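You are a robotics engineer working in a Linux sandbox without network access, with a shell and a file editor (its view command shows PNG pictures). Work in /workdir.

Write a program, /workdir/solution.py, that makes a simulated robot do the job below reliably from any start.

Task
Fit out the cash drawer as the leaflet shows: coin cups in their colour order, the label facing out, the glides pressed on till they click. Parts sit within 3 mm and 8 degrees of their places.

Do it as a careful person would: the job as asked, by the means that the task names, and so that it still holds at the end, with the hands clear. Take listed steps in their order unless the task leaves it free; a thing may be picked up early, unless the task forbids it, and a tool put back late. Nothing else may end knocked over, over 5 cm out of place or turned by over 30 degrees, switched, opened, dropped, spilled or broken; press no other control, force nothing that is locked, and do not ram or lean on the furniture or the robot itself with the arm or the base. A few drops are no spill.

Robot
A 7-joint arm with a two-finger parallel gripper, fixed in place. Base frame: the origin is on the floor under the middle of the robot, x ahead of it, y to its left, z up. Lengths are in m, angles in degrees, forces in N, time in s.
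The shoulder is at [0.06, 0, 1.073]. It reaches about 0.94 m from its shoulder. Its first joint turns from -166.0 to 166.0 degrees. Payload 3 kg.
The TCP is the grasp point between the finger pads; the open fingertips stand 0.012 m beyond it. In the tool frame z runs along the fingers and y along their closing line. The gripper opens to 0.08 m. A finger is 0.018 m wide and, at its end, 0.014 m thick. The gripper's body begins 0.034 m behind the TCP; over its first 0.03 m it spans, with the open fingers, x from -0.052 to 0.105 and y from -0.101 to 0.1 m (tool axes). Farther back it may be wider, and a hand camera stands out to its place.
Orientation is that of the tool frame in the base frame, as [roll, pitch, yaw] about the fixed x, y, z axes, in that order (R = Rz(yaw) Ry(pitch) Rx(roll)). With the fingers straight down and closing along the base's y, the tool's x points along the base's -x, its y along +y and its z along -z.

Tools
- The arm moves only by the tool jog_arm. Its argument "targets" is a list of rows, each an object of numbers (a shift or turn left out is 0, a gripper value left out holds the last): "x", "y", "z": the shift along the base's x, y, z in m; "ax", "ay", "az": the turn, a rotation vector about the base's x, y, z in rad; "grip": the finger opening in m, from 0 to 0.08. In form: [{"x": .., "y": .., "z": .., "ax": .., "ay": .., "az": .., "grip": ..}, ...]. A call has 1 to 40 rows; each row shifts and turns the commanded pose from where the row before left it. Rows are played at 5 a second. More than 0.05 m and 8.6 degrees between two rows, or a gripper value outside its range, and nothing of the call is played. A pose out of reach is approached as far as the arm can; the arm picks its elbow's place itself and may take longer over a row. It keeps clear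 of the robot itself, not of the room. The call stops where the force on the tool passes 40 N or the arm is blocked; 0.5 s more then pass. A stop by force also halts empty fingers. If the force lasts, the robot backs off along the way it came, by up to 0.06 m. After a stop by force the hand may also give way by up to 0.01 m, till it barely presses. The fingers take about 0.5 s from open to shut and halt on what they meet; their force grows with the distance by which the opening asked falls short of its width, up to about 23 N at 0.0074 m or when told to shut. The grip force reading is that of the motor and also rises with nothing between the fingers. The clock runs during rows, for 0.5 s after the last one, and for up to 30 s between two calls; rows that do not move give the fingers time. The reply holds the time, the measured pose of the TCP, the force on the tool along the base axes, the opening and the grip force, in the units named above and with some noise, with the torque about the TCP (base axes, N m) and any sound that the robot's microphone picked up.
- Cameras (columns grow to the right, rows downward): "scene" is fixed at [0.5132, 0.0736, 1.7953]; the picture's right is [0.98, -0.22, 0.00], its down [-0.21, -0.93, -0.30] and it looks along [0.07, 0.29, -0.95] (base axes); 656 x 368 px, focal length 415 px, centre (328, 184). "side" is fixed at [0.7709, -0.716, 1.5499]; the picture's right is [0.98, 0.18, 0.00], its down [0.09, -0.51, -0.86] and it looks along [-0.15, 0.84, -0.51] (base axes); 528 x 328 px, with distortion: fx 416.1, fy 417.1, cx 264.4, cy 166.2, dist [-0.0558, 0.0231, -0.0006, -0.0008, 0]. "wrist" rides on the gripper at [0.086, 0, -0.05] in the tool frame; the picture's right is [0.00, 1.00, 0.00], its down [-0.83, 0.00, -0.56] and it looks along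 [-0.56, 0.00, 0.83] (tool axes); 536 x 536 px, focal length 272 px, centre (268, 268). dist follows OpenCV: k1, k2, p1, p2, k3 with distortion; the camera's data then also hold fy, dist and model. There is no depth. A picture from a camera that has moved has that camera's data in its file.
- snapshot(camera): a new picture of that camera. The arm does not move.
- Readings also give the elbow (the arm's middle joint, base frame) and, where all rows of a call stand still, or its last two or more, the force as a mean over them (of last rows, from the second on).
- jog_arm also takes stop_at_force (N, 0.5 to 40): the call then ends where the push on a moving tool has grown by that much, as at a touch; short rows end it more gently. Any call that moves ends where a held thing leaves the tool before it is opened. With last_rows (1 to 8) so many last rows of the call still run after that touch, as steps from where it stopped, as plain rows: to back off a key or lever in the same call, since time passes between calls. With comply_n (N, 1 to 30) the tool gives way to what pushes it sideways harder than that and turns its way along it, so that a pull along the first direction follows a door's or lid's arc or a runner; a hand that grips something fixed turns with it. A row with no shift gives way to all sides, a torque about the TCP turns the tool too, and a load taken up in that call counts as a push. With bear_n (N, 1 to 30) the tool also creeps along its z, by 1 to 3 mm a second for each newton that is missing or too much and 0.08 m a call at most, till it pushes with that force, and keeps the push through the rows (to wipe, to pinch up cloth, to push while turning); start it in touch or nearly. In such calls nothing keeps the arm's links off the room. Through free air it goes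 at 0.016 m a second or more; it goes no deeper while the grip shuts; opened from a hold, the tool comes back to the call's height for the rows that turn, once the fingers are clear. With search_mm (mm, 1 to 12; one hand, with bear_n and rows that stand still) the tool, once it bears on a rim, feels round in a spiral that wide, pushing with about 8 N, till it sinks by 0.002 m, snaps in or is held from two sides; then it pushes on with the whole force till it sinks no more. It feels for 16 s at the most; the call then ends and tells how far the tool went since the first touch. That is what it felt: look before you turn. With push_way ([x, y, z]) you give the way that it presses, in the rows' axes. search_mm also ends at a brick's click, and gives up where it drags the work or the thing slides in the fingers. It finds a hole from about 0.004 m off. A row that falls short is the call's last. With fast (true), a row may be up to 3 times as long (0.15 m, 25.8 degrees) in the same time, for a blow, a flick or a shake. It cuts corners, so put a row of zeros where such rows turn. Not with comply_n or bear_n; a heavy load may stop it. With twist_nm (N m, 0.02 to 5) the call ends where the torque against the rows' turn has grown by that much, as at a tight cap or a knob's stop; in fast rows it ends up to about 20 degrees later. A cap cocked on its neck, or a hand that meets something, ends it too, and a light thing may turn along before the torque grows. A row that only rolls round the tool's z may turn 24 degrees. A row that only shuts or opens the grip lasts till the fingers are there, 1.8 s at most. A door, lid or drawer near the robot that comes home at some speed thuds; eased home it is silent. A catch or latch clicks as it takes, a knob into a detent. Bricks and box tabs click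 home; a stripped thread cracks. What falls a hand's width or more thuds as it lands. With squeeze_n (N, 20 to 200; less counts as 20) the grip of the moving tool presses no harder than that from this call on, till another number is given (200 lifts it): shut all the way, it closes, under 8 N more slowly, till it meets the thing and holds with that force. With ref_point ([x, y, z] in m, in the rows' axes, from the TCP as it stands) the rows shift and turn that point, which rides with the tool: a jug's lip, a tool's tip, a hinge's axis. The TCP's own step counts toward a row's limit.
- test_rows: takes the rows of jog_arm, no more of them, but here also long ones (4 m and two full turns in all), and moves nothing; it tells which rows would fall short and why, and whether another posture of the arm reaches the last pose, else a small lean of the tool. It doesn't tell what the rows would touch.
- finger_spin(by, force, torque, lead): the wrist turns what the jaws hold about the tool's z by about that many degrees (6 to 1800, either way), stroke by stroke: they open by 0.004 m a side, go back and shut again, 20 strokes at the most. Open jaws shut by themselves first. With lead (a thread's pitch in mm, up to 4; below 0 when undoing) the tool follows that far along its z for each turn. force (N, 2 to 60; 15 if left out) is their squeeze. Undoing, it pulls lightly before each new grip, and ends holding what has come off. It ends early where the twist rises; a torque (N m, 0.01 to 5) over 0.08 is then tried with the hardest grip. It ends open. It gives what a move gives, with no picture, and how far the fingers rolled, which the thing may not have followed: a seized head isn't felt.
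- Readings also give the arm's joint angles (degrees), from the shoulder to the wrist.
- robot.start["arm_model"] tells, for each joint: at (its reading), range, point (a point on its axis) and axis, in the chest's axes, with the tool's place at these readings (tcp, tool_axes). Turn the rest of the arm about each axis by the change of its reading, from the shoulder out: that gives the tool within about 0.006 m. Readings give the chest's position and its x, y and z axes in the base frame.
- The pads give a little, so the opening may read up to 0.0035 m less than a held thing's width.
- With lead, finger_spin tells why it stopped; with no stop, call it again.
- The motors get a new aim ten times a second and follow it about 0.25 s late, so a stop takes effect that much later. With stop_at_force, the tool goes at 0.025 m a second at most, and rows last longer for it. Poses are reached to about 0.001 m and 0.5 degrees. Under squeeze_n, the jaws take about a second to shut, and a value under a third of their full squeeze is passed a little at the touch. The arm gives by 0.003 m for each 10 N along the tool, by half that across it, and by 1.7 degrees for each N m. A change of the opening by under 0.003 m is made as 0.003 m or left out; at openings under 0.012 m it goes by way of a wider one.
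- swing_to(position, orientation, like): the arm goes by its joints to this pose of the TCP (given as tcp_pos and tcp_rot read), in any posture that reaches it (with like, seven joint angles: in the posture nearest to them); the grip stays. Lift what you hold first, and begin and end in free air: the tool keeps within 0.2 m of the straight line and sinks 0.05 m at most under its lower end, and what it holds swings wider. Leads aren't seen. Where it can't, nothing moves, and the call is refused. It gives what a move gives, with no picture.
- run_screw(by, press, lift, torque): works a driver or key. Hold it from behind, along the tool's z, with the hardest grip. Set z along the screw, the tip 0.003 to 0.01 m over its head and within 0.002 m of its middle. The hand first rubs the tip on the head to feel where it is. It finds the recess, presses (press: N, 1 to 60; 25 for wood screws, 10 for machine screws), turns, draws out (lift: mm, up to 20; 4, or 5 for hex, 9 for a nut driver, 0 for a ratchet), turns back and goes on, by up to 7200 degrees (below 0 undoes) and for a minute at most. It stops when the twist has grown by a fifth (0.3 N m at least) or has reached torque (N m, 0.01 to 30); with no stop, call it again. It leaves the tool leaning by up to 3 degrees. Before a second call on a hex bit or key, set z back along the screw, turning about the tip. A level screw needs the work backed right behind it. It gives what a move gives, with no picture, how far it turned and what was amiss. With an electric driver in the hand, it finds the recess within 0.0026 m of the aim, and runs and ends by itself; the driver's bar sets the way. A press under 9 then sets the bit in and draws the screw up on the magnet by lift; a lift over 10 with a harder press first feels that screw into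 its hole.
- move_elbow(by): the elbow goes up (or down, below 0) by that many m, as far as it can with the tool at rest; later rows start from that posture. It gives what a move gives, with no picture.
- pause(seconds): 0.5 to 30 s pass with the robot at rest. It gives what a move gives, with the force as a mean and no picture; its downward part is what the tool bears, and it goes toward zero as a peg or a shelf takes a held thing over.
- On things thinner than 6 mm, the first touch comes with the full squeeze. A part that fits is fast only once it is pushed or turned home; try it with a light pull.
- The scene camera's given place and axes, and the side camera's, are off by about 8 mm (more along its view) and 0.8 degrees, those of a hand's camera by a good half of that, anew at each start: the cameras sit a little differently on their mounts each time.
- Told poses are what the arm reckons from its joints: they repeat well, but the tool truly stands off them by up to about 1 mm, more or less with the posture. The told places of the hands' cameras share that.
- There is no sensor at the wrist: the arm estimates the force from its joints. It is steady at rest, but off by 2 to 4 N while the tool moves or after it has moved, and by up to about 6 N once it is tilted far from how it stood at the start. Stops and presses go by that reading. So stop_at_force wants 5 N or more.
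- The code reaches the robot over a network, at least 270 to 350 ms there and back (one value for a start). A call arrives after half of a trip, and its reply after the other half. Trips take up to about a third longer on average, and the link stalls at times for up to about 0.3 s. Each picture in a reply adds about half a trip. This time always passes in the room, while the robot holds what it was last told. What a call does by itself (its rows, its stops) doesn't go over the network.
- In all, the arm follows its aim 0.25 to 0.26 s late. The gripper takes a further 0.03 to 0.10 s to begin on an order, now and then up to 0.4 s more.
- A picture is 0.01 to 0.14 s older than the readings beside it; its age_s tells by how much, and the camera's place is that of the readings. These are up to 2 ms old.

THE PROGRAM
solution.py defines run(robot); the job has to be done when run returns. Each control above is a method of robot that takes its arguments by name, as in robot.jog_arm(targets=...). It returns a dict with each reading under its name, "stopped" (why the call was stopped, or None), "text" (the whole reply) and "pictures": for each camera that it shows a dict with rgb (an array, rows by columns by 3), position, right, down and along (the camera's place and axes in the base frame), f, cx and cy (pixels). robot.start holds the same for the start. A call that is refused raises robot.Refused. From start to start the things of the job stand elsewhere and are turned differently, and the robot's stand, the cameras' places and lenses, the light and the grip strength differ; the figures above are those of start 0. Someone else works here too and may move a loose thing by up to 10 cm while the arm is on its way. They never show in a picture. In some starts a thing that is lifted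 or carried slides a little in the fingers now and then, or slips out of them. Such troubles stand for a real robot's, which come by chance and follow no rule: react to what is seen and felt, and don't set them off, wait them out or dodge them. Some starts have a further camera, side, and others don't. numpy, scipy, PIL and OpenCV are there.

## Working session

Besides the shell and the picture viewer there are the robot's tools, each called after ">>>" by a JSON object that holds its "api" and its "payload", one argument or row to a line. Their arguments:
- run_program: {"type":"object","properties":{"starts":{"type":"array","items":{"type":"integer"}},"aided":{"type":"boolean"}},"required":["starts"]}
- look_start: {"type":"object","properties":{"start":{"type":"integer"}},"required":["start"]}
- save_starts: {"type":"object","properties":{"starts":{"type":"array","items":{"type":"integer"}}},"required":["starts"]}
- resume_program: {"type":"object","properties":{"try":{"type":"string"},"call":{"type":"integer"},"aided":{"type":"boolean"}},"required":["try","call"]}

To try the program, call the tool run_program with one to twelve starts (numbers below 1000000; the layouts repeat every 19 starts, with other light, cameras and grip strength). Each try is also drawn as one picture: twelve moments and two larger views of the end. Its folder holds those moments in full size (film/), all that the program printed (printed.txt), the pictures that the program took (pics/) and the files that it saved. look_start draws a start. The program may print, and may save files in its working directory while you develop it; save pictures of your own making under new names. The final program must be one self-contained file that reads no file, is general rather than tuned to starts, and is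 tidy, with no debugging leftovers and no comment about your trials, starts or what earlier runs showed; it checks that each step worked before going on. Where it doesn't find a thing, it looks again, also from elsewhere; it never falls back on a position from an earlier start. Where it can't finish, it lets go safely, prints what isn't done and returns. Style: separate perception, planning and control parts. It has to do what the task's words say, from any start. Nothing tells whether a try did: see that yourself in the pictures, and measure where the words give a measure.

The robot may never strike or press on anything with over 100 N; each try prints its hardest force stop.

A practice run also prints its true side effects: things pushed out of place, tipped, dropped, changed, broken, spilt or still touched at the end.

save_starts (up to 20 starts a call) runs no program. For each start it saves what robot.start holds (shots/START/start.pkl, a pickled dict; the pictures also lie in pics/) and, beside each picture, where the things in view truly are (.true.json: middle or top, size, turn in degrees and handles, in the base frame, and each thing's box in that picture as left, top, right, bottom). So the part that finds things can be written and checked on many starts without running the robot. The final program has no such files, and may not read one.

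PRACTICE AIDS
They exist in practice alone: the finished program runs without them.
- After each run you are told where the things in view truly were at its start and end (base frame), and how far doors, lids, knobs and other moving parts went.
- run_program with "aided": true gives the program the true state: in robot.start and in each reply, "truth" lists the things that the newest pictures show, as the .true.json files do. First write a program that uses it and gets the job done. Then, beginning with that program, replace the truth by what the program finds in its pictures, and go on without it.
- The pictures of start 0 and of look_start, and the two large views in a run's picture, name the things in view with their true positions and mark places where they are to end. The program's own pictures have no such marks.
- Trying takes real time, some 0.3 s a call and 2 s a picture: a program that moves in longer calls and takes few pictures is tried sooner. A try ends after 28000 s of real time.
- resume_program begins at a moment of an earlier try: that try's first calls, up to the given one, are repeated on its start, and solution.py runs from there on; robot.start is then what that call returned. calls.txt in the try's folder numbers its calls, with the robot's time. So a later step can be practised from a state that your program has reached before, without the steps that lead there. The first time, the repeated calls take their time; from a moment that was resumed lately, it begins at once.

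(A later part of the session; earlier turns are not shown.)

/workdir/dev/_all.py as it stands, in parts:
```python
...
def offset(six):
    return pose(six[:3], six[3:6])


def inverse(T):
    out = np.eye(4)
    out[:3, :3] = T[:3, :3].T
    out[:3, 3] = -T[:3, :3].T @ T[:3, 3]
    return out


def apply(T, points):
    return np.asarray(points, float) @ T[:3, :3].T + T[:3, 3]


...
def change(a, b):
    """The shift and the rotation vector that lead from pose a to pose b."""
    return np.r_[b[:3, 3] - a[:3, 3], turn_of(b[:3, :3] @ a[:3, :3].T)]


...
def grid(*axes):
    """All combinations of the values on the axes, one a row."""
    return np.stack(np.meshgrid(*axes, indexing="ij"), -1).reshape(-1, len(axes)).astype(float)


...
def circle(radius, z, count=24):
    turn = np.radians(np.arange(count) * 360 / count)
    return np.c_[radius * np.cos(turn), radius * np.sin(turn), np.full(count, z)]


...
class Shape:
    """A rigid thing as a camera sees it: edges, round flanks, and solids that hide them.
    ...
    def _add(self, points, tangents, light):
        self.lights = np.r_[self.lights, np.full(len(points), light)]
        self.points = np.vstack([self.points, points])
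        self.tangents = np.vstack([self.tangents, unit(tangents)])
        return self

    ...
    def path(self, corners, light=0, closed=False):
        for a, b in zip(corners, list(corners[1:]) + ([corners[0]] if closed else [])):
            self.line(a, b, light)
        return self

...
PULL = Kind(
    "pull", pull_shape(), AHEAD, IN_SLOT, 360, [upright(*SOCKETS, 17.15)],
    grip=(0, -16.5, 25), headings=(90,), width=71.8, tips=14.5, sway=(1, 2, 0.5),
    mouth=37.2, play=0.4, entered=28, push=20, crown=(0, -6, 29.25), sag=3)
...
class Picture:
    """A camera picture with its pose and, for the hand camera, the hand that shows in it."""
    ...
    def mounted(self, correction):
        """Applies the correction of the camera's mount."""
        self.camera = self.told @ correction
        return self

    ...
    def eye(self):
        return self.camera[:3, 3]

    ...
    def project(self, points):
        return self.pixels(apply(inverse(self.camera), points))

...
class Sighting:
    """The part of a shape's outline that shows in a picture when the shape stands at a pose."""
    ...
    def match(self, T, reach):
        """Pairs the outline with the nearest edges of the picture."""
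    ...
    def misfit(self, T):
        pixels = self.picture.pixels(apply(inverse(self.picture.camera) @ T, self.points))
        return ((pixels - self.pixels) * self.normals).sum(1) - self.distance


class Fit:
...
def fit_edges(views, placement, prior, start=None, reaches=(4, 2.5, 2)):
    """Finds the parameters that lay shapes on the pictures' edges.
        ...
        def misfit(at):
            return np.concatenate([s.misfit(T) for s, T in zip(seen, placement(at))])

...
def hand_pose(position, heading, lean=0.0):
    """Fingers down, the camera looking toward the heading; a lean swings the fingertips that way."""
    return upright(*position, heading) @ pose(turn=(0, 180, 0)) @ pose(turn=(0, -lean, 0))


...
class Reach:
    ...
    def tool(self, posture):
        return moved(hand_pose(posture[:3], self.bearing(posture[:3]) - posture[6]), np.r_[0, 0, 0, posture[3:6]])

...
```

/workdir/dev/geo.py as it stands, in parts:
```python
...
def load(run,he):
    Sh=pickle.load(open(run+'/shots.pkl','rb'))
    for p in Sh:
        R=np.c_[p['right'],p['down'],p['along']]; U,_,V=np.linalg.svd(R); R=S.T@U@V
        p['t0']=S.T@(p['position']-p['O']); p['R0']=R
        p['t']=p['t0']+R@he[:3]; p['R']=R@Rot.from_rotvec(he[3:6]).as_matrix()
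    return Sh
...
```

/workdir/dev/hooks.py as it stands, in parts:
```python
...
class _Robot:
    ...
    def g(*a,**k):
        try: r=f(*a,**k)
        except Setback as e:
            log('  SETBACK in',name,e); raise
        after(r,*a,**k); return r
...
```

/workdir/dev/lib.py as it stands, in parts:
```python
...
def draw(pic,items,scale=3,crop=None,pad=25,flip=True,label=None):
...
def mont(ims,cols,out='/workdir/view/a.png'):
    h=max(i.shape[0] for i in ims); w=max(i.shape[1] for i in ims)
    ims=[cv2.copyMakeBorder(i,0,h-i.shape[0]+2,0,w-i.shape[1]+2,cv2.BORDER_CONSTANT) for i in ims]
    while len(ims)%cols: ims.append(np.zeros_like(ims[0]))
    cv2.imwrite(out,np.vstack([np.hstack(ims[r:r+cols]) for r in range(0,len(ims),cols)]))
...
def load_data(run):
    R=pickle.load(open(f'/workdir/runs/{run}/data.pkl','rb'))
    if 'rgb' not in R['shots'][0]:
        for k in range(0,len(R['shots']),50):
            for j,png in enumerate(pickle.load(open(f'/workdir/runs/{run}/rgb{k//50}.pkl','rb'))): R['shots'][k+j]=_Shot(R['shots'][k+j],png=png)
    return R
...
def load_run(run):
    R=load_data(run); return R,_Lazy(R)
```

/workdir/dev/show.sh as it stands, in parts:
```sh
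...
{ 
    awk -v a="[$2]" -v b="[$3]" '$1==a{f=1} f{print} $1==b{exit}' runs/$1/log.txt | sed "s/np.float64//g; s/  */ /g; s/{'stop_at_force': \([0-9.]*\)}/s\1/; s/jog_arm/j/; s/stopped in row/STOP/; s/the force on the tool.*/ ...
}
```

View /workdir/view/a.png

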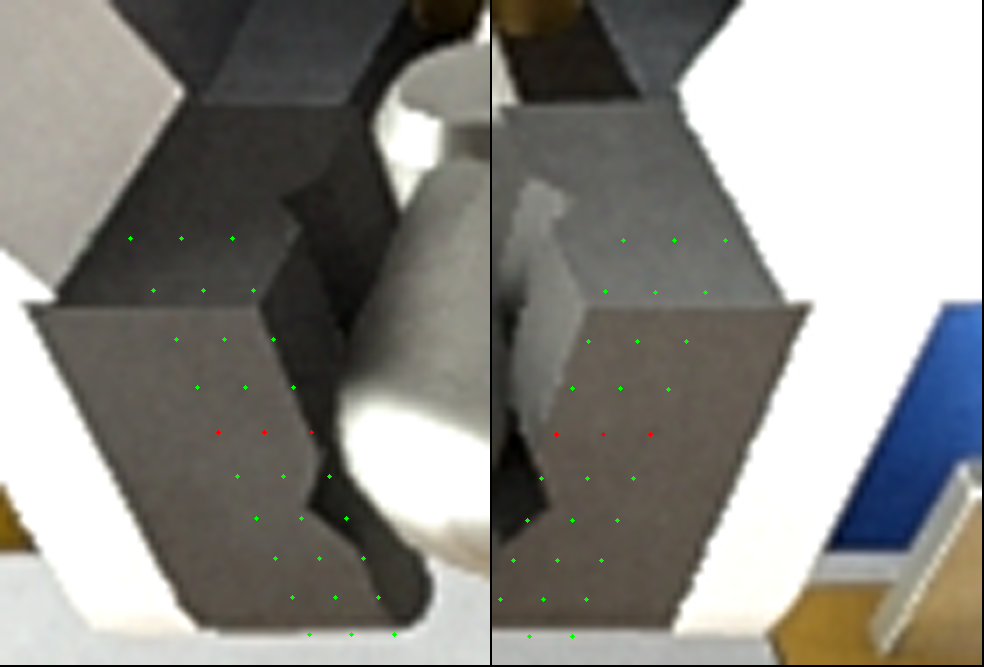

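```bash
cd /workdir; sed -n 75,186p src/30_pictures.py; sed -n '/def refit/,/def in_hand/p' src/50_bench.py | tail -14
```

```text
        if blur not in self._gradients:
            smooth = cv2.GaussianBlur(self.tone, (0, 0), blur)
            gx, gy = (cv2.Sobel(smooth, cv2.CV_32F, *d) / 8 for d in ((1, 0), (0, 1)))
            self._gradients[blur] = (np.dstack([(a * b).mean(2) for a, b in ((gx, gx), (gx, gy), (gy, gy))]),
                                     np.dstack([gx.mean(2), gy.mean(2)]))
        return self._gradients[blur]

    def contrast(self, pixels, normals, lights, blur):
        """From 0 to 1: how clearly an edge with these normals and lights passes through the pixels."""
        px = pixels.astype(np.float32).reshape(-1, pixels.shape[-2], 2)
        g, slope = (cv2.remap(m, px, None, cv2.INTER_LINEAR).reshape(pixels.shape[:-1] + (-1,))
                    for m in self.gradients(blur))
        nx, ny = normals[..., 0], normals[..., 1]
        across = g[..., 0] * nx * nx + 2 * g[..., 1] * nx * ny + g[..., 2] * ny * ny
        clear = np.sqrt(np.maximum(across - 2 * (g[..., 0] + g[..., 2] - across), 0))
        clear = np.where(lights * (slope[..., 0] * nx + slope[..., 1] * ny) < 0, 0.1 * clear, clear)
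        return clear / (clear + 6.0 / (0.8 + blur))

    def edges_near(self, pixels, normals, lights, reach):
        """For each pixel, the distance along its normal to the edge that stands out, and its strength."""
        taps = span(reach + 1.5, 0.5)
        along = normals[:, ::-1] * (1, -1)
        px = (pixels[:, None, None] + taps[:, None, None] * normals[:, None, None]
              + span(2, 1)[:, None] * along[:, None, None])
        samples = cv2.remap(self.linear, px.astype(np.float32).reshape(len(px), -1, 2), None,
                            cv2.INTER_CUBIC, borderMode=cv2.BORDER_REPLICATE)
        profile = samples.reshape(len(px), len(taps), -1, 3).mean(2)
        rise = (profile[:, 4:] - profile[:, :-4] + profile[:, 3:-1] - profile[:, 1:-3]) / 3
        slope, taps = np.sqrt((rise ** 2).mean(2)), taps[3:-3]
        left, mid, right = slope[:, :-2], slope[:, 1:-1], slope[:, 2:]
        level = np.maximum(profile[:, 3:-3].mean(2), 1.0)
        merit = np.where((mid >= left) & (mid > right), mid, 0) * 8 / GAMMA * level ** (0.5 / GAMMA - 1)
        merit[lights[:, None] * rise[:, 1:-1].sum(2) < 0] = 0
        best = (np.sqrt(merit) * np.exp(-0.5 * (taps / (0.8 * reach)) ** 2)).argmax(1)
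        left, mid, right, merit = (a[np.arange(len(px)), best] for a in (left, mid, right, merit))
        fine = 0.25 * (left - right) / np.minimum(left - 2 * mid + right, -1e-6)
        return taps[best] + np.clip(fine, -0.25, 0.25), merit


class Sighting:
    """The part of a shape's outline that shows in a picture when the shape stands at a pose."""

    def __init__(self, picture, shape, T, others=()):
        self.picture = picture
        points, tangents, lights = shape.outline(apply(inverse(T), picture.eye))
        self.total = len(points)
        shown = picture.shows(apply(T, points), others)
        self.points, self.tangents, self.lights = points[shown], tangents[shown], lights[shown]

    def image(self, T):
        """Pixels and their normals for a pose, or for a stack of poses, in the base frame."""
        local = inverse(self.picture.camera) @ T
        R, t = np.swapaxes(local[..., :3, :3], -1, -2), local[..., None, :3, 3]
        pixels = self.picture.pixels(self.points @ R + t)
        run = self.picture.pixels((self.points + 0.1 * self.tangents) @ R + t) - pixels
        return pixels, unit(run[..., ::-1] * (1, -1))

    def scores(self, poses, blur):
        """Mean edge contrast along the outline for each pose."""
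        if len(self.points) == 0:
            return np.zeros(len(poses))
        chunks = np.array_split(poses, 1 + len(poses) * len(self.points) // 200000)
        return np.concatenate([self.picture.contrast(*self.image(c), self.lights, blur).mean(1) for c in chunks])

    def match(self, T, reach):
        """Pairs the outline with the nearest edges of the picture."""
        self.pixels, self.normals = self.image(T)
        self.distance, self.strength = np.zeros(0), np.zeros(0)
        if len(self.points):
            self.distance, self.strength = self.picture.edges_near(self.pixels, self.normals, self.lights, reach)
        self.weight = np.clip((self.strength - 1.0) / 4.0, 0, 1)
        return self

    def misfit(self, T):
        pixels = self.picture.pixels(apply(inverse(self.picture.camera) @ T, self.points))
        return ((pixels - self.pixels) * self.normals).sum(1) - self.distance


class Fit:
    """What a fit found: its parameters, their covariance, and how much of the outline lay on edges."""

    def __init__(self, x, covariance, good):
        self.x, self.covariance = x, covariance
        self.count, self.support = int(good.sum()), good.sum() / max(len(good), 1)
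        self.merit = self.support ** 2 * self.count


def fit_edges(views, placement, prior, start=None, reaches=(4, 2.5, 2)):
    """Finds the parameters that lay shapes on the pictures' edges.

    views are (picture, shape, hiding things); placement(x) gives one pose for each of them;
    prior is the spread that each parameter is expected to have about zero.
    """
    prior = np.asarray(prior, float)
    x = np.zeros(len(prior)) if start is None else np.array(start, float)
    for reach in reaches:
        seen = [Sighting(p, shape, T, others).match(T, reach)
                for (p, shape, others), T in zip(views, placement(x))]

        def misfit(at):
            return np.concatenate([s.misfit(T) for s, T in zip(seen, placement(at))])

        trust = np.concatenate([s.weight for s in seen])
        error = misfit(x)
        J = np.stack([(misfit(x + 0.01 * e) - error) / 0.01 for e in np.eye(len(x))], 1)
        step = np.zeros(len(x))
        for scale in np.geomspace(reach / 2, reach / 4, 8):
            w = 2.0 * trust / (1 + ((error + J @ step) / scale) ** 2) ** 2
            H = J.T @ (J * w[:, None]) + np.diag(prior ** -2)
            step = -np.linalg.solve(H, J.T @ (w * error) + x / prior ** 2)
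        x, error = x + step, error + J @ step
    return Fit(x, np.linalg.inv(H), (abs(error) < 1.0) & (trust > 0.2))
            yaws = span(24, 3) if kind.period else [0]
            guesses += [T for _, T in sweep([picture], kind.shape, part.pose, (-24, 24, -24, 24), [0], yaws, 1.5, 2.0, 2, others)]
        T, fit = max((settle([picture], kind.shape, T, prior, others, (6, 4, 2.5, 2), kind.grip) for T in guesses),
                     key=lambda found: found[1].merit)
        if not self.believable(dataclasses.replace(part, pose=T), [picture], fit, part):
            return False
        if kind.is_plate:
            poses = np.array([T @ pose(along * X) for along in span(5, 0.1)])
            scores = Sighting(picture, plate_ends(*kind.size[::2]), T, others).scores(poses, 0.8)
            T = poses[scores.argmax()]
        part.pose = T
        return True

    def in_hand(self, part, picture, held):
```

```bash
cd /workdir; cat > dev/q21.py <<'E'
from lib import *
for run in sorted(glob.glob('/workdir/runs/03*')+glob.glob('/workdir/runs/028*')+glob.glob('/workdir/runs/029*')):
    run=os.path.basename(run)
    try: R,P=load_run(run)
    except Exception as e: continue
    for i,p in enumerate(P):
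        o=p.d.get('overlay') or []
        if o and o[0][0]=='pull' and p.opening<75:
            p.mounted(p.d['mount']); held=inverse(p.tool)@o[0][1]
            nom=inverse(hand_pose((0,-16.5,24.25+3.4),90))
            out=[]
            for prior in ((2,2,2,5,5,5),(2,1,.3,.15,.3,.15)):
                fit=fit_edges([(p,PULL.shape,())],lambda x:[p.tool@offset(x)@nom],prior,reaches=(6,4,2.5,2))
                T=offset(fit.x)@nom
                out.append(f'{fit.x} s{fit.support:.2f} tips {apply(T,[(-32,0,0),(32,0,0)])[:,:2].ravel()-apply(nom,[(-32,0,0),(32,0,0)])[:,:2].ravel()}')
            print(run,i,round(p.opening,1),'used tips',apply(held,[(-32,0,0),(32,0,0)])[:,:2].ravel()-apply(nom,[(-32,0,0),(32,0,0)])[:,:2].ravel())
            for x in out: print('     ',x)
E
python dev/q21.py
```

```text
030_start60 72 70.3 used tips [-0.3   0.56 -1.33  0.57]
      [-0.18  0.96 -0.91  0.4  -1.59  0.56] s0.90 tips [-1.26  0.6  -0.62  0.6 ]
      [-0.08  0.76 -0.81 -0.02 -0.19 -0.02] s0.73 tips [-0.16  0.78 -0.19  0.78]
030_start60 73 70.3 used tips [-0.66 -0.04 -1.57 -0.03]
      [-0.5   0.57 -0.03  1.62 -1.59  0.45] s0.85 tips [-1.53 -0.35 -0.99 -0.33]
      [-0.03 -0.12 -0.11  0.18  0.01 -0.1 ] s0.70 tips [ 0.03 -0.18 -0.09 -0.18]
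030_start60 74 70.3 used tips [-2.1   0.74 -3.43  0.75]
      [ 0.57  1.83 -0.71  2.21  3.5   3.36] s0.83 tips [ 0.51 -0.25  4.18 -0.09]
      [-0.98  1.01 -0.19  0.03  0.01 -0.03] s0.76 tips [-0.96  1.   -1.    1.  ]
030_start61 65 70.3 used tips [-1.02  0.19 -1.26  0.19]
      [-0.18  0.31 -1.18  0.21 -2.05  0.2 ] s0.94 tips [-1.27  0.15 -1.05  0.15]
      [-0.67  0.2  -0.55  0.   -0.02 -0.  ] s0.77 tips [-0.68  0.2  -0.68  0.2 ]
030_start62 64 70.3 used tips [-0.97  0.13 -1.21  0.13]
      [-0.38  0.39 -0.99  0.27 -1.58  0.45] s0.90 tips [-1.39  0.12 -0.88  0.12]
      [-0.81  0.13 -0.56 -0.04 -0.06  0.03] s0.74 tips [-0.86  0.13 -0.83  0.13]
030_start64 51 70.3 used tips [-0.45  0.04 -0.68  0.04]
      [ 0.49 -0.07 -0.66 -0.04 -2.11 -0.42] s0.96 tips [-0.28  0.07 -0.75  0.08]
      [ 0.39  0.09 -0.37  0.03 -0.05 -0.04] s0.78 tips [0.39 0.09 0.35 0.09]
030_start65 53 70.5 used tips [-0.62  1.   -1.88  1.01]
      [-0.36  1.08  0.34  0.12 -3.02  0.17] s0.94 tips [-1.89  0.97 -1.7   0.97]
      [ 0.38  1.14  0.18 -0.01 -0.05 -0.02] s0.79 tips [0.37 1.15 0.35 1.15]
```

```bash
cd /workdir; cat src/40_drawer.py src/35_search.py; grep -h "calib" runs/030_start6[0-5]/log.txt | awk 'NR%10==0' | cut -c1-150
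```

```text
# ----------------------------------------------------------------------------
# Perception: the drawer, and the true seat of the hand camera
# ----------------------------------------------------------------------------

POSTURE_ERROR, VIEW_ERROR = np.repeat([0.4, 0.05], 3), np.repeat([0.7, 0.08], 3)


def spot_drawer(pictures, shoulder):
    """Rough poses of whatever looks like the drawer within the arm's reach, the likeliest first."""
    region = (shoulder[0] - 850, shoulder[0] + 850, shoulder[1] - 850, shoulder[1] + 850)
    found = []
    for picture in pictures:
        levels = shoulder[2] - np.arange(250, 450, 40)
        for _, T in sweep([picture], DRAWER, np.eye(4), region, levels, np.arange(0, 360, 3), 7, 1.4, count=4, apart=(15, 15)):
            T, fit = settle([picture], DRAWER, T, (10, 10, 30, 0, 0, 3), reaches=(4, 3, 2, 2))
            if fit.support > 0.7 and fit.count > 300:
                found.append((fit.support, T))
    return [T for _, T in sorted(found, key=lambda item: -item[0])]


def sight_drawer(picture, drawer, prior, others=(), reaches=(4, 2.5, 2)):
    """Where the drawer seems to be in one picture; the fit's parameters are the camera's displacement."""
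    seen = inverse(picture.camera) @ drawer

    def placement(x):
        return [picture.camera @ inverse(offset(x)) @ seen]

    fit = fit_edges([(picture, DRAWER, others)], placement, prior, reaches=reaches)
    return placement(fit.x)[0], fit


def catch_drawer(picture, guess, room):
    """Like sight_drawer, from a guess that may be off by room."""
    tries = sweep([picture], DRAWER, guess, (-room, room, -room, room), span(room, 6), span(room / 10, 1), 3, 2.0, count=3)
    sights = [sight_drawer(picture, T, np.repeat([10, 1.0], 3), reaches=(6, 4, 2.5, 2)) for _, T in tries]
    sights = [sight for sight in sights if sight[1].support > 0.55 and sight[1].count > 80]
    return max(sights, key=lambda sight: sight[1].support, default=None)


def calibrate(sights, guess):
    """The camera mount's correction and the drawer's pose that explain (picture, seen pose, fit) best."""
    scales = [np.linalg.cholesky(np.linalg.inv(3 * fit.covariance + np.diag(POSTURE_ERROR ** 2))).T for *_, fit in sights]

    def misfit(x):
        rows = [x[:6] / (6, 6, 12, 0.6, 0.6, 0.6)]
        for (picture, seen, _), scale in zip(sights, scales):
            camera = guess @ upright(*x[6:]) @ inverse(seen) @ picture.camera
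            error = inverse(camera) @ picture.told @ offset(x[:6])
            rows.append(scale @ np.r_[error[:3, 3], turn_of(error)])
        return np.concatenate(rows)

    x = least_squares(misfit, least_squares(misfit, np.zeros(10)).x, loss="soft_l1", f_scale=2.0).x
    return offset(x[:6]), guess @ upright(*x[6:])
def sweep(pictures, shape, frame, region, levels, yaws, cell, blur, count=6, others=(), apart=(12, 12)):
    """The likeliest upright poses of a shape in a region (x0, x1, y0, y1) of a frame, by its edges.

    Gives (evidence, pose) pairs, the best first, that lie this far apart along the shape's x or y.
    """
    pad = int(np.linalg.norm(np.vstack(shape.corners)[:, :2], axis=1).max() / cell) + 3
    xs, ys = (low + cell * np.arange(-pad, int((high - low) / cell) + 1 + pad) for low, high in (region[:2], region[2:]))
    nx, ny, ground = len(xs) - 2 * pad, len(ys) - 2 * pad, grid(xs, ys, [0]).reshape(len(xs), len(ys), 3)
    storey = max(cell, 3.0)

    @functools.cache
    def layer(picture, height):
        points = apply(frame, ground + height * storey * Z)
        shown = picture.shows(points[::2, ::2].reshape(-1, 3), others).reshape(points[::2, ::2].shape[:2])
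        pixels = picture.project(points)
        runs = [(picture.project(points + 0.1 * axis) - pixels).astype(np.float32) for axis in frame[:3, :3].T]
        return pixels, runs, shown.repeat(2, 0).repeat(2, 1)[:len(xs), :len(ys)]

    @functools.cache
    def response(picture, height, heading, light):
        pixels, runs, shown = layer(picture, height)
        run = runs[2] if heading is None else math.cos(heading) * runs[0] + math.sin(heading) * runs[1]
        return np.where(shown, picture.contrast(pixels, unit(run[..., ::-1] * (1, -1)), light, blur) - 0.25, 0).astype(np.float32)

    best, choice = np.full((nx, ny), -np.inf), np.zeros((nx, ny, 2))
    for yaw in yaws:
        turn = upright(0, 0, 0, yaw)
        middle = frame @ upright(np.mean(region[:2]), np.mean(region[2:]), np.mean(levels), yaw)
        marks = []
        for picture in pictures:
            points, tangents, lights = shape.outline(apply(inverse(middle), picture.eye))
            pick = np.unique(np.linspace(0, len(points) - 1, 90).astype(int))
            for point, tangent, light in zip(apply(turn, points[pick]), apply(turn, tangents[pick]), lights[pick]):
                half, step = divmod(round(math.atan2(tangent[1], tangent[0]) * 8 / math.pi), 8)
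                heading, sense = (None, np.sign(tangent[2])) if abs(tangent[2]) > 0.7 else (step * math.pi / 8, (-1) ** half)
                marks.append((picture, point[2], heading, light * sense, *(pad + np.round(point[:2] / cell).astype(int))))
        for level in levels:
            total = np.zeros((nx, ny), np.float32)
            for picture, z, heading, light, i, j in marks:
                total += response(picture, round((level + z) / storey), heading, light)[i:i + nx, j:j + ny]
            total *= len(pictures) / len(marks)
            choice[total > best] = level, yaw
            best = np.maximum(best, total)
    found, places = [], ground[pad:pad + nx, pad:pad + ny]
    while len(found) < count and best.max() > 0:
        i, j = np.unravel_index(best.argmax(), best.shape)
        T = upright(*places[i, j, :2], *choice[i, j])
        found.append((best[i, j], frame @ T))
        best[(abs(apply(inverse(T), places)[..., :2]) < apart).all(-1)] = 0
    return found


def settle(pictures, shape, T, prior, others=(), reaches=(4, 2.5, 2), pivot=(0, 0, 0)):
    """Refines a shape's pose; prior is its spread along and about the shape's own axes. Gives the pose and the fit."""
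    def placement(x):
        return [T @ about(pivot, x)] * len(pictures)

    fit = fit_edges([(picture, shape, others) for picture in pictures], placement, np.maximum(prior, 1e-3), reaches=reaches)
    return placement(fit.x)[0], fit


def faintest(pictures, shape, T, others):
    """The least contrast that a shape's outline has in those of the pictures that should show most of it."""
    sightings = [Sighting(picture, shape, T, others) for picture in pictures]
    return min((s.scores(T[None], 0.8)[0] for s in sightings if len(s.points) >= 24), default=0.25)
  calib 10 [-3.54 -2.88  2.67  0.47  0.06 -0.05] [542.58 387.87 739.25] -45.03
  calib 10 [-1.76  5.72 -4.51 -0.49 -0.11 -0.14] [472.05 388.08 740.14] -44.998
  calib 10 [-3.27 -3.28 -3.04  0.04  0.02  0.13] [471.85 316.1  739.84] -45.022
  calib 10 [-2.65  2.21 -0.31  0.31 -0.05 -0.32] [578.17 493.76 739.18] -44.92
  calib 10 [ 5.41 -4.37 -7.23 -0.03  0.77  0.48] [507.7  352.38 738.44] -44.954
  calib 10 [-0.39 -1.34 -3.45 -0.05  0.57 -0.07] [506.49 424.01 738.65] -44.895
```

```bash
cd /workdir; cat > dev/q22.py <<'E'
from lib import *
ims=[]
for run in ('030_start60','030_start63','030_start65'):
    R,P=load_run(run)
    Q=[p for p in P[:16] if p.tool is not None and p.opening>79]
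    print(run,[round(p.opening,1) for p in Q])
    m=np.mean([p.rgb for p in Q],0); p=Q[-1].mounted(R['mount']); g=p.opening/2
    for side,crop in ((1,(350,360,500,500)),(-1,(36,360,186,500))):
        sc=4
        im=cv2.resize(np.clip(m[crop[1]:crop[3],crop[0]:crop[2],::-1]*1.1,0,255).astype(np.uint8),None,fx=sc,fy=sc,interpolation=cv2.INTER_CUBIC)
        for pt in grid((-9,9),(g,g+10,g+14),(-5.5,12)):
            q=(p.project(apply(p.tool,[pt*(1,side,1)]))[0]-crop[:2]+.5)*sc-.5
            cv2.circle(im,tuple(q.round().astype(int)),2,(0,0,255) if pt[0]>0 else (0,255,0),-1)
        ims.append(np.ascontiguousarray(im[::-1,::-1]))
mont(ims[:4],2)
E
python dev/q22.py
```

```text
030_start60 [80.2, 80.2, 80.2, 80.2, 80.2, 80.2, 80.2, 80.2, 80.2, 80.2, 80.2, 80.2]
030_start63 [80.0, 80.0, 80.0, 80.0, 80.0, 80.0, 80.0, 80.0, 80.0, 80.0, 80.0, 80.0]
030_start65 [80.0, 80.0, 80.0, 80.0, 80.0, 80.0, 80.0, 80.0, 80.0, 80.0, 80.0, 80.0]
```

View /workdir/view/a.png

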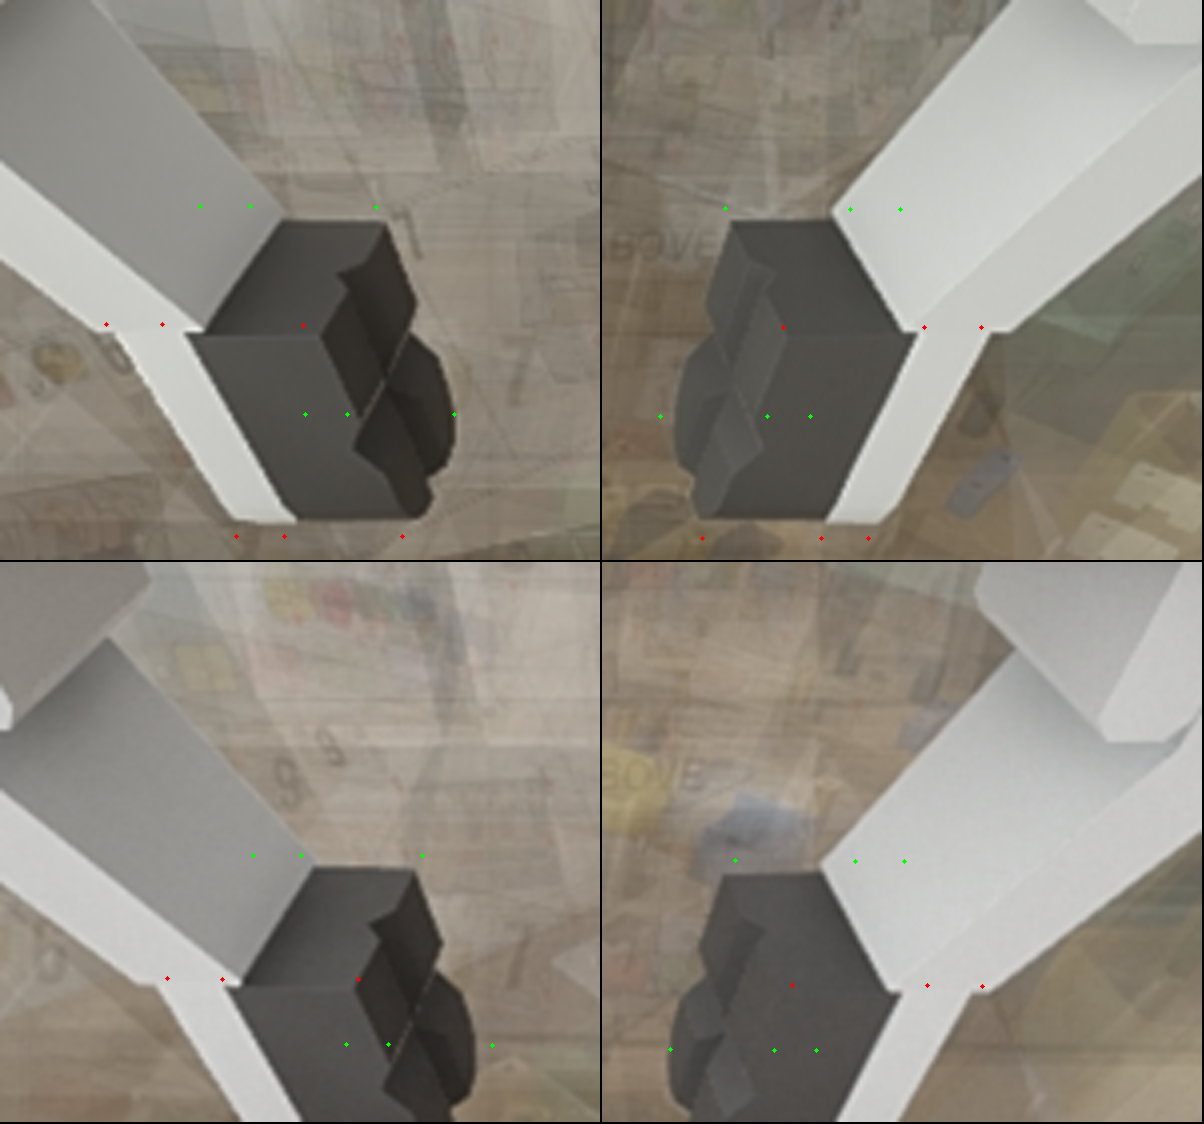

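```bash
cd /workdir; sed -n '/^class Shape/,$p' src/10_geometry.py; grep -n "^def " src/10_geometry.py | cut -c1-110; sed -n '/def load_run/,/^def /p' dev/lib.py
```

```text
class Shape:
    """A rigid thing as a camera sees it: edges, round flanks, and solids that hide them.

    An edge's light is 1 where its left side is the brighter one, -1 where its right side is,
    and 0 where either may be.
    """

    def __init__(self, spacing=2.0):
        self.spacing = spacing
        self.points = np.zeros((0, 3))
        self.tangents = np.zeros((0, 3))
        self.lights = np.zeros(0)
        self.flanks = []
        self.bodies = []
        self.solids = []
        self.corners = []
        self.margin = 0.7

    def _add(self, points, tangents, light):
        self.lights = np.r_[self.lights, np.full(len(points), light)]
        self.points = np.vstack([self.points, points])
        self.tangents = np.vstack([self.tangents, unit(tangents)])
        return self

    def _stations(self, length):
        n = max(2, int(length / self.spacing))
        return (np.arange(n)[:, None] + 0.5) / n

    def line(self, a, b, light=0):
        a, b = np.array(a, float), np.array(b, float)
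        s = self._stations(np.linalg.norm(b - a))
        return self._add(a + s * (b - a), np.tile(b - a, (len(s), 1)), light)

    def path(self, corners, light=0, closed=False):
        for a, b in zip(corners, list(corners[1:]) + ([corners[0]] if closed else [])):
            self.line(a, b, light)
        return self

    def ring(self, centre, radius, light=0, axes=(X, Y), arc=(0, 360)):
        n = max(int(abs(arc[1] - arc[0]) / 24), int(np.radians(abs(arc[1] - arc[0])) * radius / self.spacing))
        a = np.radians(arc[0] + (arc[1] - arc[0]) * (np.arange(n)[:, None] + 0.5) / n)
        return self._add(centre + radius * (np.cos(a) * axes[0] + np.sin(a) * axes[1]),
                         np.cos(a) * axes[1] - np.sin(a) * axes[0], light)

    def flank(self, a, b, radius, light=0, radius_b=None):
        """The two outlines of a cylinder or cone from a to b; light is 1 if it is brighter than the ground."""
        self.flanks.append((np.array(a, float), np.array(b, float), radius, radius_b or radius, light))
        return self

    def hull(self, corners):
        self.solids.append(np.unique(ConvexHull(corners).equations.round(6), axis=0))
        self.corners.append(np.asarray(corners, float))
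        return self

    def body(self, corners, light=0):
        """A convex solid that shows by its silhouette; light is 1 if it is brighter than the ground."""
        self.bodies.append((np.asarray(corners, float), light))
        return self.hull(corners)

    def block(self, low, high):
        return self.hull(grid(*zip(low, high)))

    def rod(self, a, b, radius):
        a, b = np.array(a, float), np.array(b, float)
        side = np.linalg.svd((b - a)[None])[2][1:]
        rim = circle(radius, 0, 12)[:, :2] @ side
        return self.hull(np.vstack([a + rim, b + rim]))

    def box(self, low, high):
        """A solid block with all its edges."""
        corners = grid(*zip(low, high))
        for i, j in itertools.combinations(range(8), 2):
            if np.count_nonzero(corners[i] != corners[j]) == 1:
                self.line(corners[i], corners[j])
        return self.block(low, high)

    def hides(self, points, eye, margin=-0.3):
        """Which points have one of the solids, grown by margin, between them and the eye."""
        hidden = np.zeros(len(points), bool)
        for planes in self.solids:
            at_point = points @ planes[:, :3].T + planes[:, 3] - margin
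            at_eye = planes[:, :3] @ eye + planes[:, 3] - margin
            cross = at_point / np.where(at_point == at_eye, 1e-9, at_point - at_eye)
            enter = np.where(at_point > 0, np.where(at_eye > 0, 2, cross), 0).max(1)
            leave = np.where((at_point <= 0) & (at_eye > 0), cross, 1).min(1)
            hidden |= enter < leave
        return hidden

    def distance(self, points):
        """About how far the nearest of the points is from the solids; below zero inside them."""
        return min((points @ planes[:, :3].T + planes[:, 3]).max(1).min() for planes in self.solids)

    def outline(self, eye):
        """Points, tangents and lights of all that shows from the eye."""
        points, tangents, lights = [self.points], [self.tangents], [self.lights]
        for a, b, ra, rb, light in self.flanks:
            axis = unit(b - a)
            across = (eye - a) - axis * ((eye - a) @ axis)
            cos = max(ra, rb) / max(np.linalg.norm(across), 1e-6)
            s = self._stations(np.linalg.norm(b - a))
            for side in (-1, 1) if cos < 0.8 else ():
                out = cos * unit(across) + side * math.sqrt(1 - cos ** 2) * np.cross(axis, unit(across))
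                start, run = a + ra * out, b - a + (rb - ra) * out
                points.append(start + s * run)
                tangents.append(np.tile(unit(run), (len(s), 1)))
                lights.append(np.full(len(s), side * light))
        for corners, light in self.bodies:
            ahead = unit(corners.mean(0) - eye)
            right = np.linalg.svd(ahead[None])[2][1]
            local = (corners - eye) @ np.c_[right, np.cross(right, ahead), ahead]
            rim = corners[cv2.convexHull((local[:, :2] / local[:, 2:]).astype(np.float32), returnPoints=False)[:, 0]]
            runs = np.roll(rim, -1, 0) - rim
            ends = np.cumsum(np.linalg.norm(runs, axis=1))
            s = self._stations(ends[-1])[:, 0] * ends[-1]
            side = np.searchsorted(ends, s)
            points.append(rim[side] + runs[side] - (ends[side] - s)[:, None] * unit(runs[side]))
            tangents.append(unit(runs[side]))
            lights.append(np.full(len(s), light))
        points, tangents, lights = np.vstack(points), np.vstack(tangents), np.concatenate(lights)
        shown = ~self.hides(points, eye)
        return points[shown], tangents[shown], lights[shown]
8:def pose(position=(0, 0, 0), turn=(0, 0, 0)):
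16:def upright(x, y, z, yaw=0.0):
20:def offset(six):
24:def inverse(T):
31:def apply(T, points):
35:def turn_of(R):
40:def yaw_of(T):
44:def tilt_of(T):
48:def about(pivot, six):
53:def levelled(T, pivot=(0, 0, 0)):
58:def change(a, b):
63:def steps(a, b, length, angle=7.0):
70:def moved(T, six):
77:def wrap(angle, period=360.0):
81:def unit(v):
86:def shifted(T, by):
92:def grid(*axes):
97:def span(half, step):
102:def circle(radius, z, count=24):
107:def rounded(half_x, half_y, radius, z):
def load_run(run):
    R=load_data(run); return R,_Lazy(R)
```

```bash
cd /workdir; cat > dev/q23.py <<'E'
from lib import *
data=[]
for run in sorted(glob.glob('/workdir/runs/03*')+glob.glob('/workdir/runs/028*')+glob.glob('/workdir/runs/029*')+glob.glob('/workdir/runs/019_start7')):
    run=os.path.basename(run)
    try: R,P=load_run(run)
    except Exception as e: continue
    S=R['shots']; groups={}
    for i,d in enumerate(S):
        if d['camera']!='wrist': continue
        o=d['opening']
        k=80 if o>79 and i<15 else 15 if 14<o<16 else 24 if 23<o<27 else None
        if k: groups.setdefault(k,[]).append(i)
    out={}
    for k,idx in groups.items():
        if k==24: idx=[i for i in idx if abs(S[i]['opening']-S[idx[0]]['opening'])<.3]
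        if len(idx)<4: continue
        ps=[P[i] for i in idx]; p=ps[-1]
        d=dict(p.d); d['rgb']=np.mean([q.rgb for q in ps],0).round().astype(np.uint8)
        out[k]=(dict((a,d[a]) for a in ('rgb','right','down','along','position','f','cx','cy')),p.tool,np.mean([q.opening for q in ps]),np.std([q.opening for q in ps]))
    data.append((run,R['mount'],out)); print(run,{k:(len(groups[k]),round(v[2],2),round(v[3],2)) for k,v in out.items()})
pickle.dump(data,open('/workdir/dev/fingers.pkl','wb'))
E
python dev/q23.py
cat > dev/q24.py <<'E'
from lib import *
data=pickle.load(open('/workdir/dev/fingers.pkl','rb'))
P0=dict(a=8.5,z0=-5,z1=11.5,t=11,u=8.5,w=15,i=0,k=.75,af=8.5)
def build(g,gap):
    sh=Shape(1.0)
    def L(p,q,light,n):
        for s in (-1,1):
            a=np.array(p)*(1,s,1)+(0,s*gap,0); b=np.array(q)*(1,s,1)+(0,s*gap,0); f=(np.arange(n)[:,None]+.5)/n
            sh._add(a+f*(b-a),np.tile(b-a,(n,1)),light*s)
    L((g.a,g.t,g.z0+1),(g.a,g.t,g.z1-1),0,14)
    L((-g.a+1,g.u,g.z0),(g.a-1,g.u,g.z0),0,14)
    L((-g.a,g.i+1,g.z0),(-g.a,g.u-1,g.z0),0,7)
    L((g.a,g.i+1.5,g.z1),(g.a,g.t-1,g.z1),0,9)
    L((g.a,g.w,g.z0+1),(g.a,g.w,g.z1-1),0,14)
    L((-g.af,g.u+g.k,g.z0-1),(-g.af,g.u+12*g.k,g.z0-12),0,14)
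    L((-g.a,g.i,g.z0+.7),(-g.a,g.i,g.z0+5),0,5)
    return sh
names=list(P0); x=np.r_[[P0[k] for k in names],np.zeros(6*len(data))]; x0=x.copy(); n=len(names)
views=[(j,Picture(v[0]),v[1],v[2]) for j,(run,M,o) in enumerate(data) for k,v in o.items() if k in (80,15)]
def G(x): return type('g',(),dict(zip(names,x[:n])))
def setcam(x):
    for j,p,T,o in views: p.mounted(data[j][1]@offset(x[n+6*j:n+6*j+6]))
for reach in (6,4,3,2,2):
    setcam(x); seen=[]
    for j,p,T,o in views:
        s=Sighting(p,build(G(x),o/2),T); assert len(s.points)==s.total; seen.append(s.match(T,reach))
    def mis(x):
        setcam(x); r=[]
        for s,(j,p,T,o) in zip(seen,views):
            s.points=build(G(x),o/2).points; r.append(s.misfit(T))
        return np.concatenate(r)
    e=mis(x); tr=np.concatenate([s.weight for s in seen]); J=np.stack([(mis(x+.01*v)-e)/.01 for v in np.eye(len(x))],1)
    pr=np.r_[np.full(n,2.),np.tile([.8,.8,.8,.08,.08,.08],len(data))]; step=np.zeros(len(x))
    for sc in np.geomspace(reach/2,reach/4,6):
        w=2*tr/(1+((e+J@step)/sc)**2)**2; H=J.T@(J*w[:,None])+np.diag(pr**-2.); step=-np.linalg.solve(H,J.T@(w*e)+(x-x0)/pr**2)
    x=x+step; e=e+J@step
    print(reach,{k:round(float(v),2) for k,v in zip(names,x)},'rms',np.median(abs(e)).round(2),(abs(e)<1).mean().round(2))
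print(np.sqrt(np.diag(np.linalg.inv(H)))[:n])
for j,d in enumerate(data): print(d[0],x[n+6*j:n+6*j+6])
E2=e.reshape(len(views),-1); cuts=np.cumsum([0,28,28,14,18,28,28,10])
for sel in (80,15): print(sel,[np.median(E2[[abs(v[3]-sel)<2 for v in views],a:a+(b-a)//2]).round(2) for a,b in zip(cuts,cuts[1:])],[np.median(E2[[abs(v[3]-sel)<2 for v in views],a+(b-a)//2:b]).round(2) for a,b in zip(cuts,cuts[1:])])
setcam(x); ims=[draw(p,[(build(G(x),o/2),T)],scale=700,label=j) for j,p,T,o in views[-2:]]; mont(ims,2)
E
python dev/q24.py | sed 's/np.float64//g'
```

```text
019_start7 {80: (13, np.float64(79.9), np.float64(0.0))}
028_start38 {80: (12, np.float64(79.9), np.float64(0.0))}
028_start48 {80: (12, np.float64(80.0), np.float64(0.0)), 24: (4, np.float64(24.2), np.float64(0.0)), 15: (5, np.float64(15.2), np.float64(0.0))}
029_start50 {80: (12, np.float64(79.9), np.float64(0.0))}
029_start51 {80: (12, np.float64(80.1), np.float64(0.0)), 15: (4, np.float64(14.88), np.float64(0.13))}
029_start52 {80: (12, np.float64(79.9), np.float64(0.0))}
029_start53 {80: (12, np.float64(79.9), np.float64(0.0))}
029_start54 {80: (12, np.float64(80.0), np.float64(0.0)), 15: (4, np.float64(15.02), np.float64(0.25))}
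029_start55 {80: (12, np.float64(80.0), np.float64(0.0))}
030_start60 {80: (12, np.float64(80.2), np.float64(0.0)), 15: (19, np.float64(14.77), np.float64(0.26)), 24: (8, np.float64(23.9), np.float64(0.0))}
030_start61 {80: (12, np.float64(80.0), np.float64(0.0)), 15: (23, np.float64(14.82), np.float64(0.32)), 24: (12, np.float64(23.83), np.float64(0.1))}
030_start62 {80: (12, np.float64(79.9), np.float64(0.0)), 15: (19, np.float64(14.89), np.float64(0.23)), 24: (13, np.float64(23.88), np.float64(0.12))}
030_start63 {80: (12, np.float64(80.0), np.float64(0.0)), 15: (7, np.float64(15.03), np.float64(0.13))}
030_start64 {80: (12, np.float64(80.0), np.float64(0.0)), 15: (22, np.float64(14.8), np.float64(0.34)), 24: (12, np.float64(23.9), np.float64(0.0))}
030_start65 {80: (12, np.float64(80.0), np.float64(0.0)), 15: (19, np.float64(14.95), np.float64(0.2)), 24: (13, np.float64(23.98), np.float64(0.06))}
6 {'a': 8.4, 'z0': -5.18, 'z1': 10.31, 't': 9.51, 'u': 8.17, 'w': 14.5, 'i': -0.08, 'k': 0.57, 'af': 9.93} rms 0.46 0.72
4 {'a': 8.43, 'z0': -5.22, 'z1': 10.19, 't': 9.45, 'u': 8.18, 'w': 14.44, 'i': -0.11, 'k': 0.53, 'af': 9.85} rms 0.29 0.8
3 {'a': 8.43, 'z0': -5.22, 'z1': 10.22, 't': 9.46, 'u': 8.2, 'w': 14.45, 'i': -0.11, 'k': 0.52, 'af': 9.8} rms 0.26 0.8
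2 {'a': 8.45, 'z0': -5.22, 'z1': 10.23, 't': 9.46, 'u': 8.21, 'w': 14.45, 'i': -0.1, 'k': 0.52, 'af': 9.8} rms 0.24 0.84
2 {'a': 8.45, 'z0': -5.22, 'z1': 10.23, 't': 9.46, 'u': 8.21, 'w': 14.45, 'i': -0.1, 'k': 0.52, 'af': 9.79} rms 0.24 0.84
[0.04 0.21 0.21 0.03 0.03 0.03 0.03 0.01 0.07]
019_start7 [ 0.23  0.37  0.08 -0.    0.01 -0.02]
028_start38 [-1.05  0.52 -0.32 -0.01  0.    0.06]
028_start48 [ 0.02 -0.33 -0.28  0.   -0.07  0.05]
029_start50 [ 0.22 -0.22 -0.26  0.01 -0.06 -0.14]
029_start51 [-0.06 -0.42 -0.    0.01 -0.06 -0.02]
029_start52 [ 0.44  0.6   0.2  -0.01  0.09  0.1 ]
029_start53 [ 0.08 -0.67  0.03  0.   -0.02 -0.06]
029_start54 [ 0.67  0.68 -0.36 -0.01 -0.02 -0.02]
029_start55 [-0.3   0.33  0.03 -0.01 -0.01 -0.01]
030_start60 [ 0.09  0.19  0.22  0.01  0.08 -0.18]
030_start61 [-0.22 -0.1   0.86  0.01  0.09 -0.08]
030_start62 [ 0.22 -0.42  0.15  0.01 -0.   -0.02]
030_start63 [ 0.19  1.04  1.49 -0.01 -0.04 -0.03]
030_start64 [ 0.16  0.78 -0.22 -0.02 -0.06  0.04]
030_start65 [-0.53  1.29  1.16 -0.02  0.05 -0.  ]
80 [(0.02), (0.02), (0.08), (0.08), (-0.06), (-0.01), (-0.1)] [(0.04), (0.01), (-0.04), (0.0), (-0.03), (0.05), (-0.2)]
15 [(0.07), (0.01), (0.05), (-0.56), (0.16), (-0.37), (-0.47)] [(-0.02), (-0.45), (-0.09), (0.23), (-0.03), (-0.06), (0.25)]
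```

```bash
cd /workdir; cat >> dev/q24.py <<'E'
ims=[]
for j,p,T,o in views:
    if data[j][0] in ('030_start60','030_start63'):
        ims.append(draw(p,[(build(G(x),o/2),T)],scale=3.2,crop=(70,360,470,470),label=data[j][0]))
mont(ims,1)
E
python dev/q24.py >/dev/null
```

```text
(no output)
```

View /workdir/view/a.png

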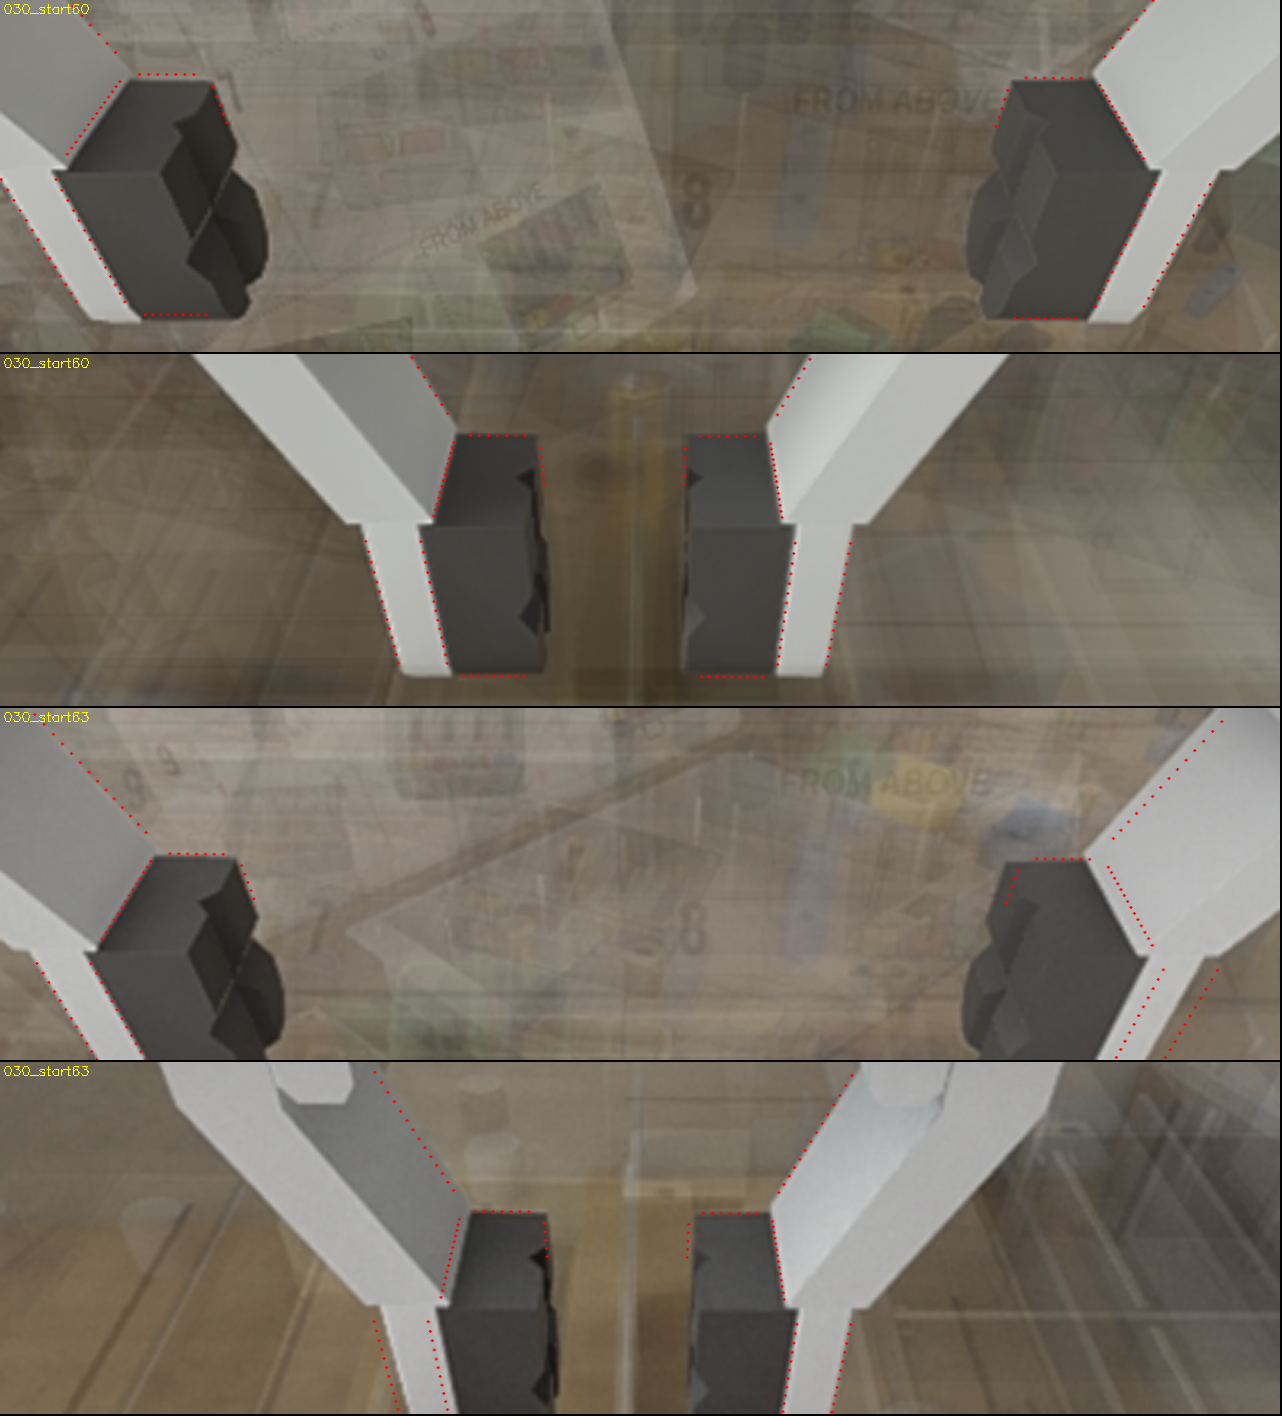

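```bash
cd /workdir; cat > dev/q25.py <<'E'
from lib import *
for run in ('030_start60','030_start63','030_start65','030_start61'):
    R=load_data(run); L=[]
    for d in R['shots']:
        if d['camera']!='wrist': continue
        u,_,vt=np.linalg.svd(np.c_[d['right'],d['down'],d['along']]); T=np.eye(4); T[:3,:3]=u@vt; T[:3,3]=1000*np.array(d['position'])
        L.append(inverse(d['tool'])@T)
    E=np.array([change(L[0],l) for l in L])
    print(run,[ (k,d[k]) for k in d if k in('f','fy','dist','cx','cy','age_s')],L[0][:3,3],'\n mean',E.mean(0),'sd',E.std(0),'max',abs(E-E.mean(0)).max(0))
print(d['right'],d['position'],d.keys())
E
python dev/q25.py
```

```text
030_start60 [('f', 272.0), ('cx', 268.0), ('cy', 268.0), ('age_s', 0.049)] [ 86.6   0.7 -49.8] 
 mean [-0.6  -0.49 -0.04  0.01 -0.02 -0.03] sd [0.41 0.42 0.19 0.04 0.04 0.03] max [0.85 0.97 0.59 0.09 0.1  0.07]
030_start63 [('f', 272.0), ('cx', 268.0), ('cy', 268.0), ('age_s', 0.11)] [ 85.2   -0.15 -49.5 ] 
 mean [ 0.75 -0.14 -0.24  0.01  0.02 -0.  ] sd [0.58 0.43 0.21 0.05 0.04 0.03] max [1.19 1.25 0.5  0.12 0.12 0.06]
030_start65 [('f', 272.0), ('cx', 268.0), ('cy', 268.0), ('age_s', 0.074)] [ 86.3    0.95 -49.7 ] 
 mean [-0.5  -0.59  0.03 -0.11 -0.03 -0.06] sd [0.34 0.44 0.17 0.07 0.06 0.03] max [1.04 1.32 0.44 0.16 0.18 0.06]
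030_start61 [('f', 272.0), ('cx', 268.0), ('cy', 268.0), ('age_s', 0.017)] [ 86.3   0.4 -49.8] 
 mean [-0.35 -0.12 -0.06 -0.01  0.08  0.02] sd [0.34 0.32 0.18 0.05 0.06 0.03] max [0.87 0.9  0.56 0.17 0.13 0.09]
[0.42 0.91 0.  ] [0.3  0.76 0.88] dict_keys(['position', 'right', 'down', 'along', 'f', 'cx', 'cy', 'age_s', 'camera', 'call', 'truth', 'tool', 'opening', 'joints', 'mount', 'drawer', 'parts', 'overlay', 'seed', 'png'])
```

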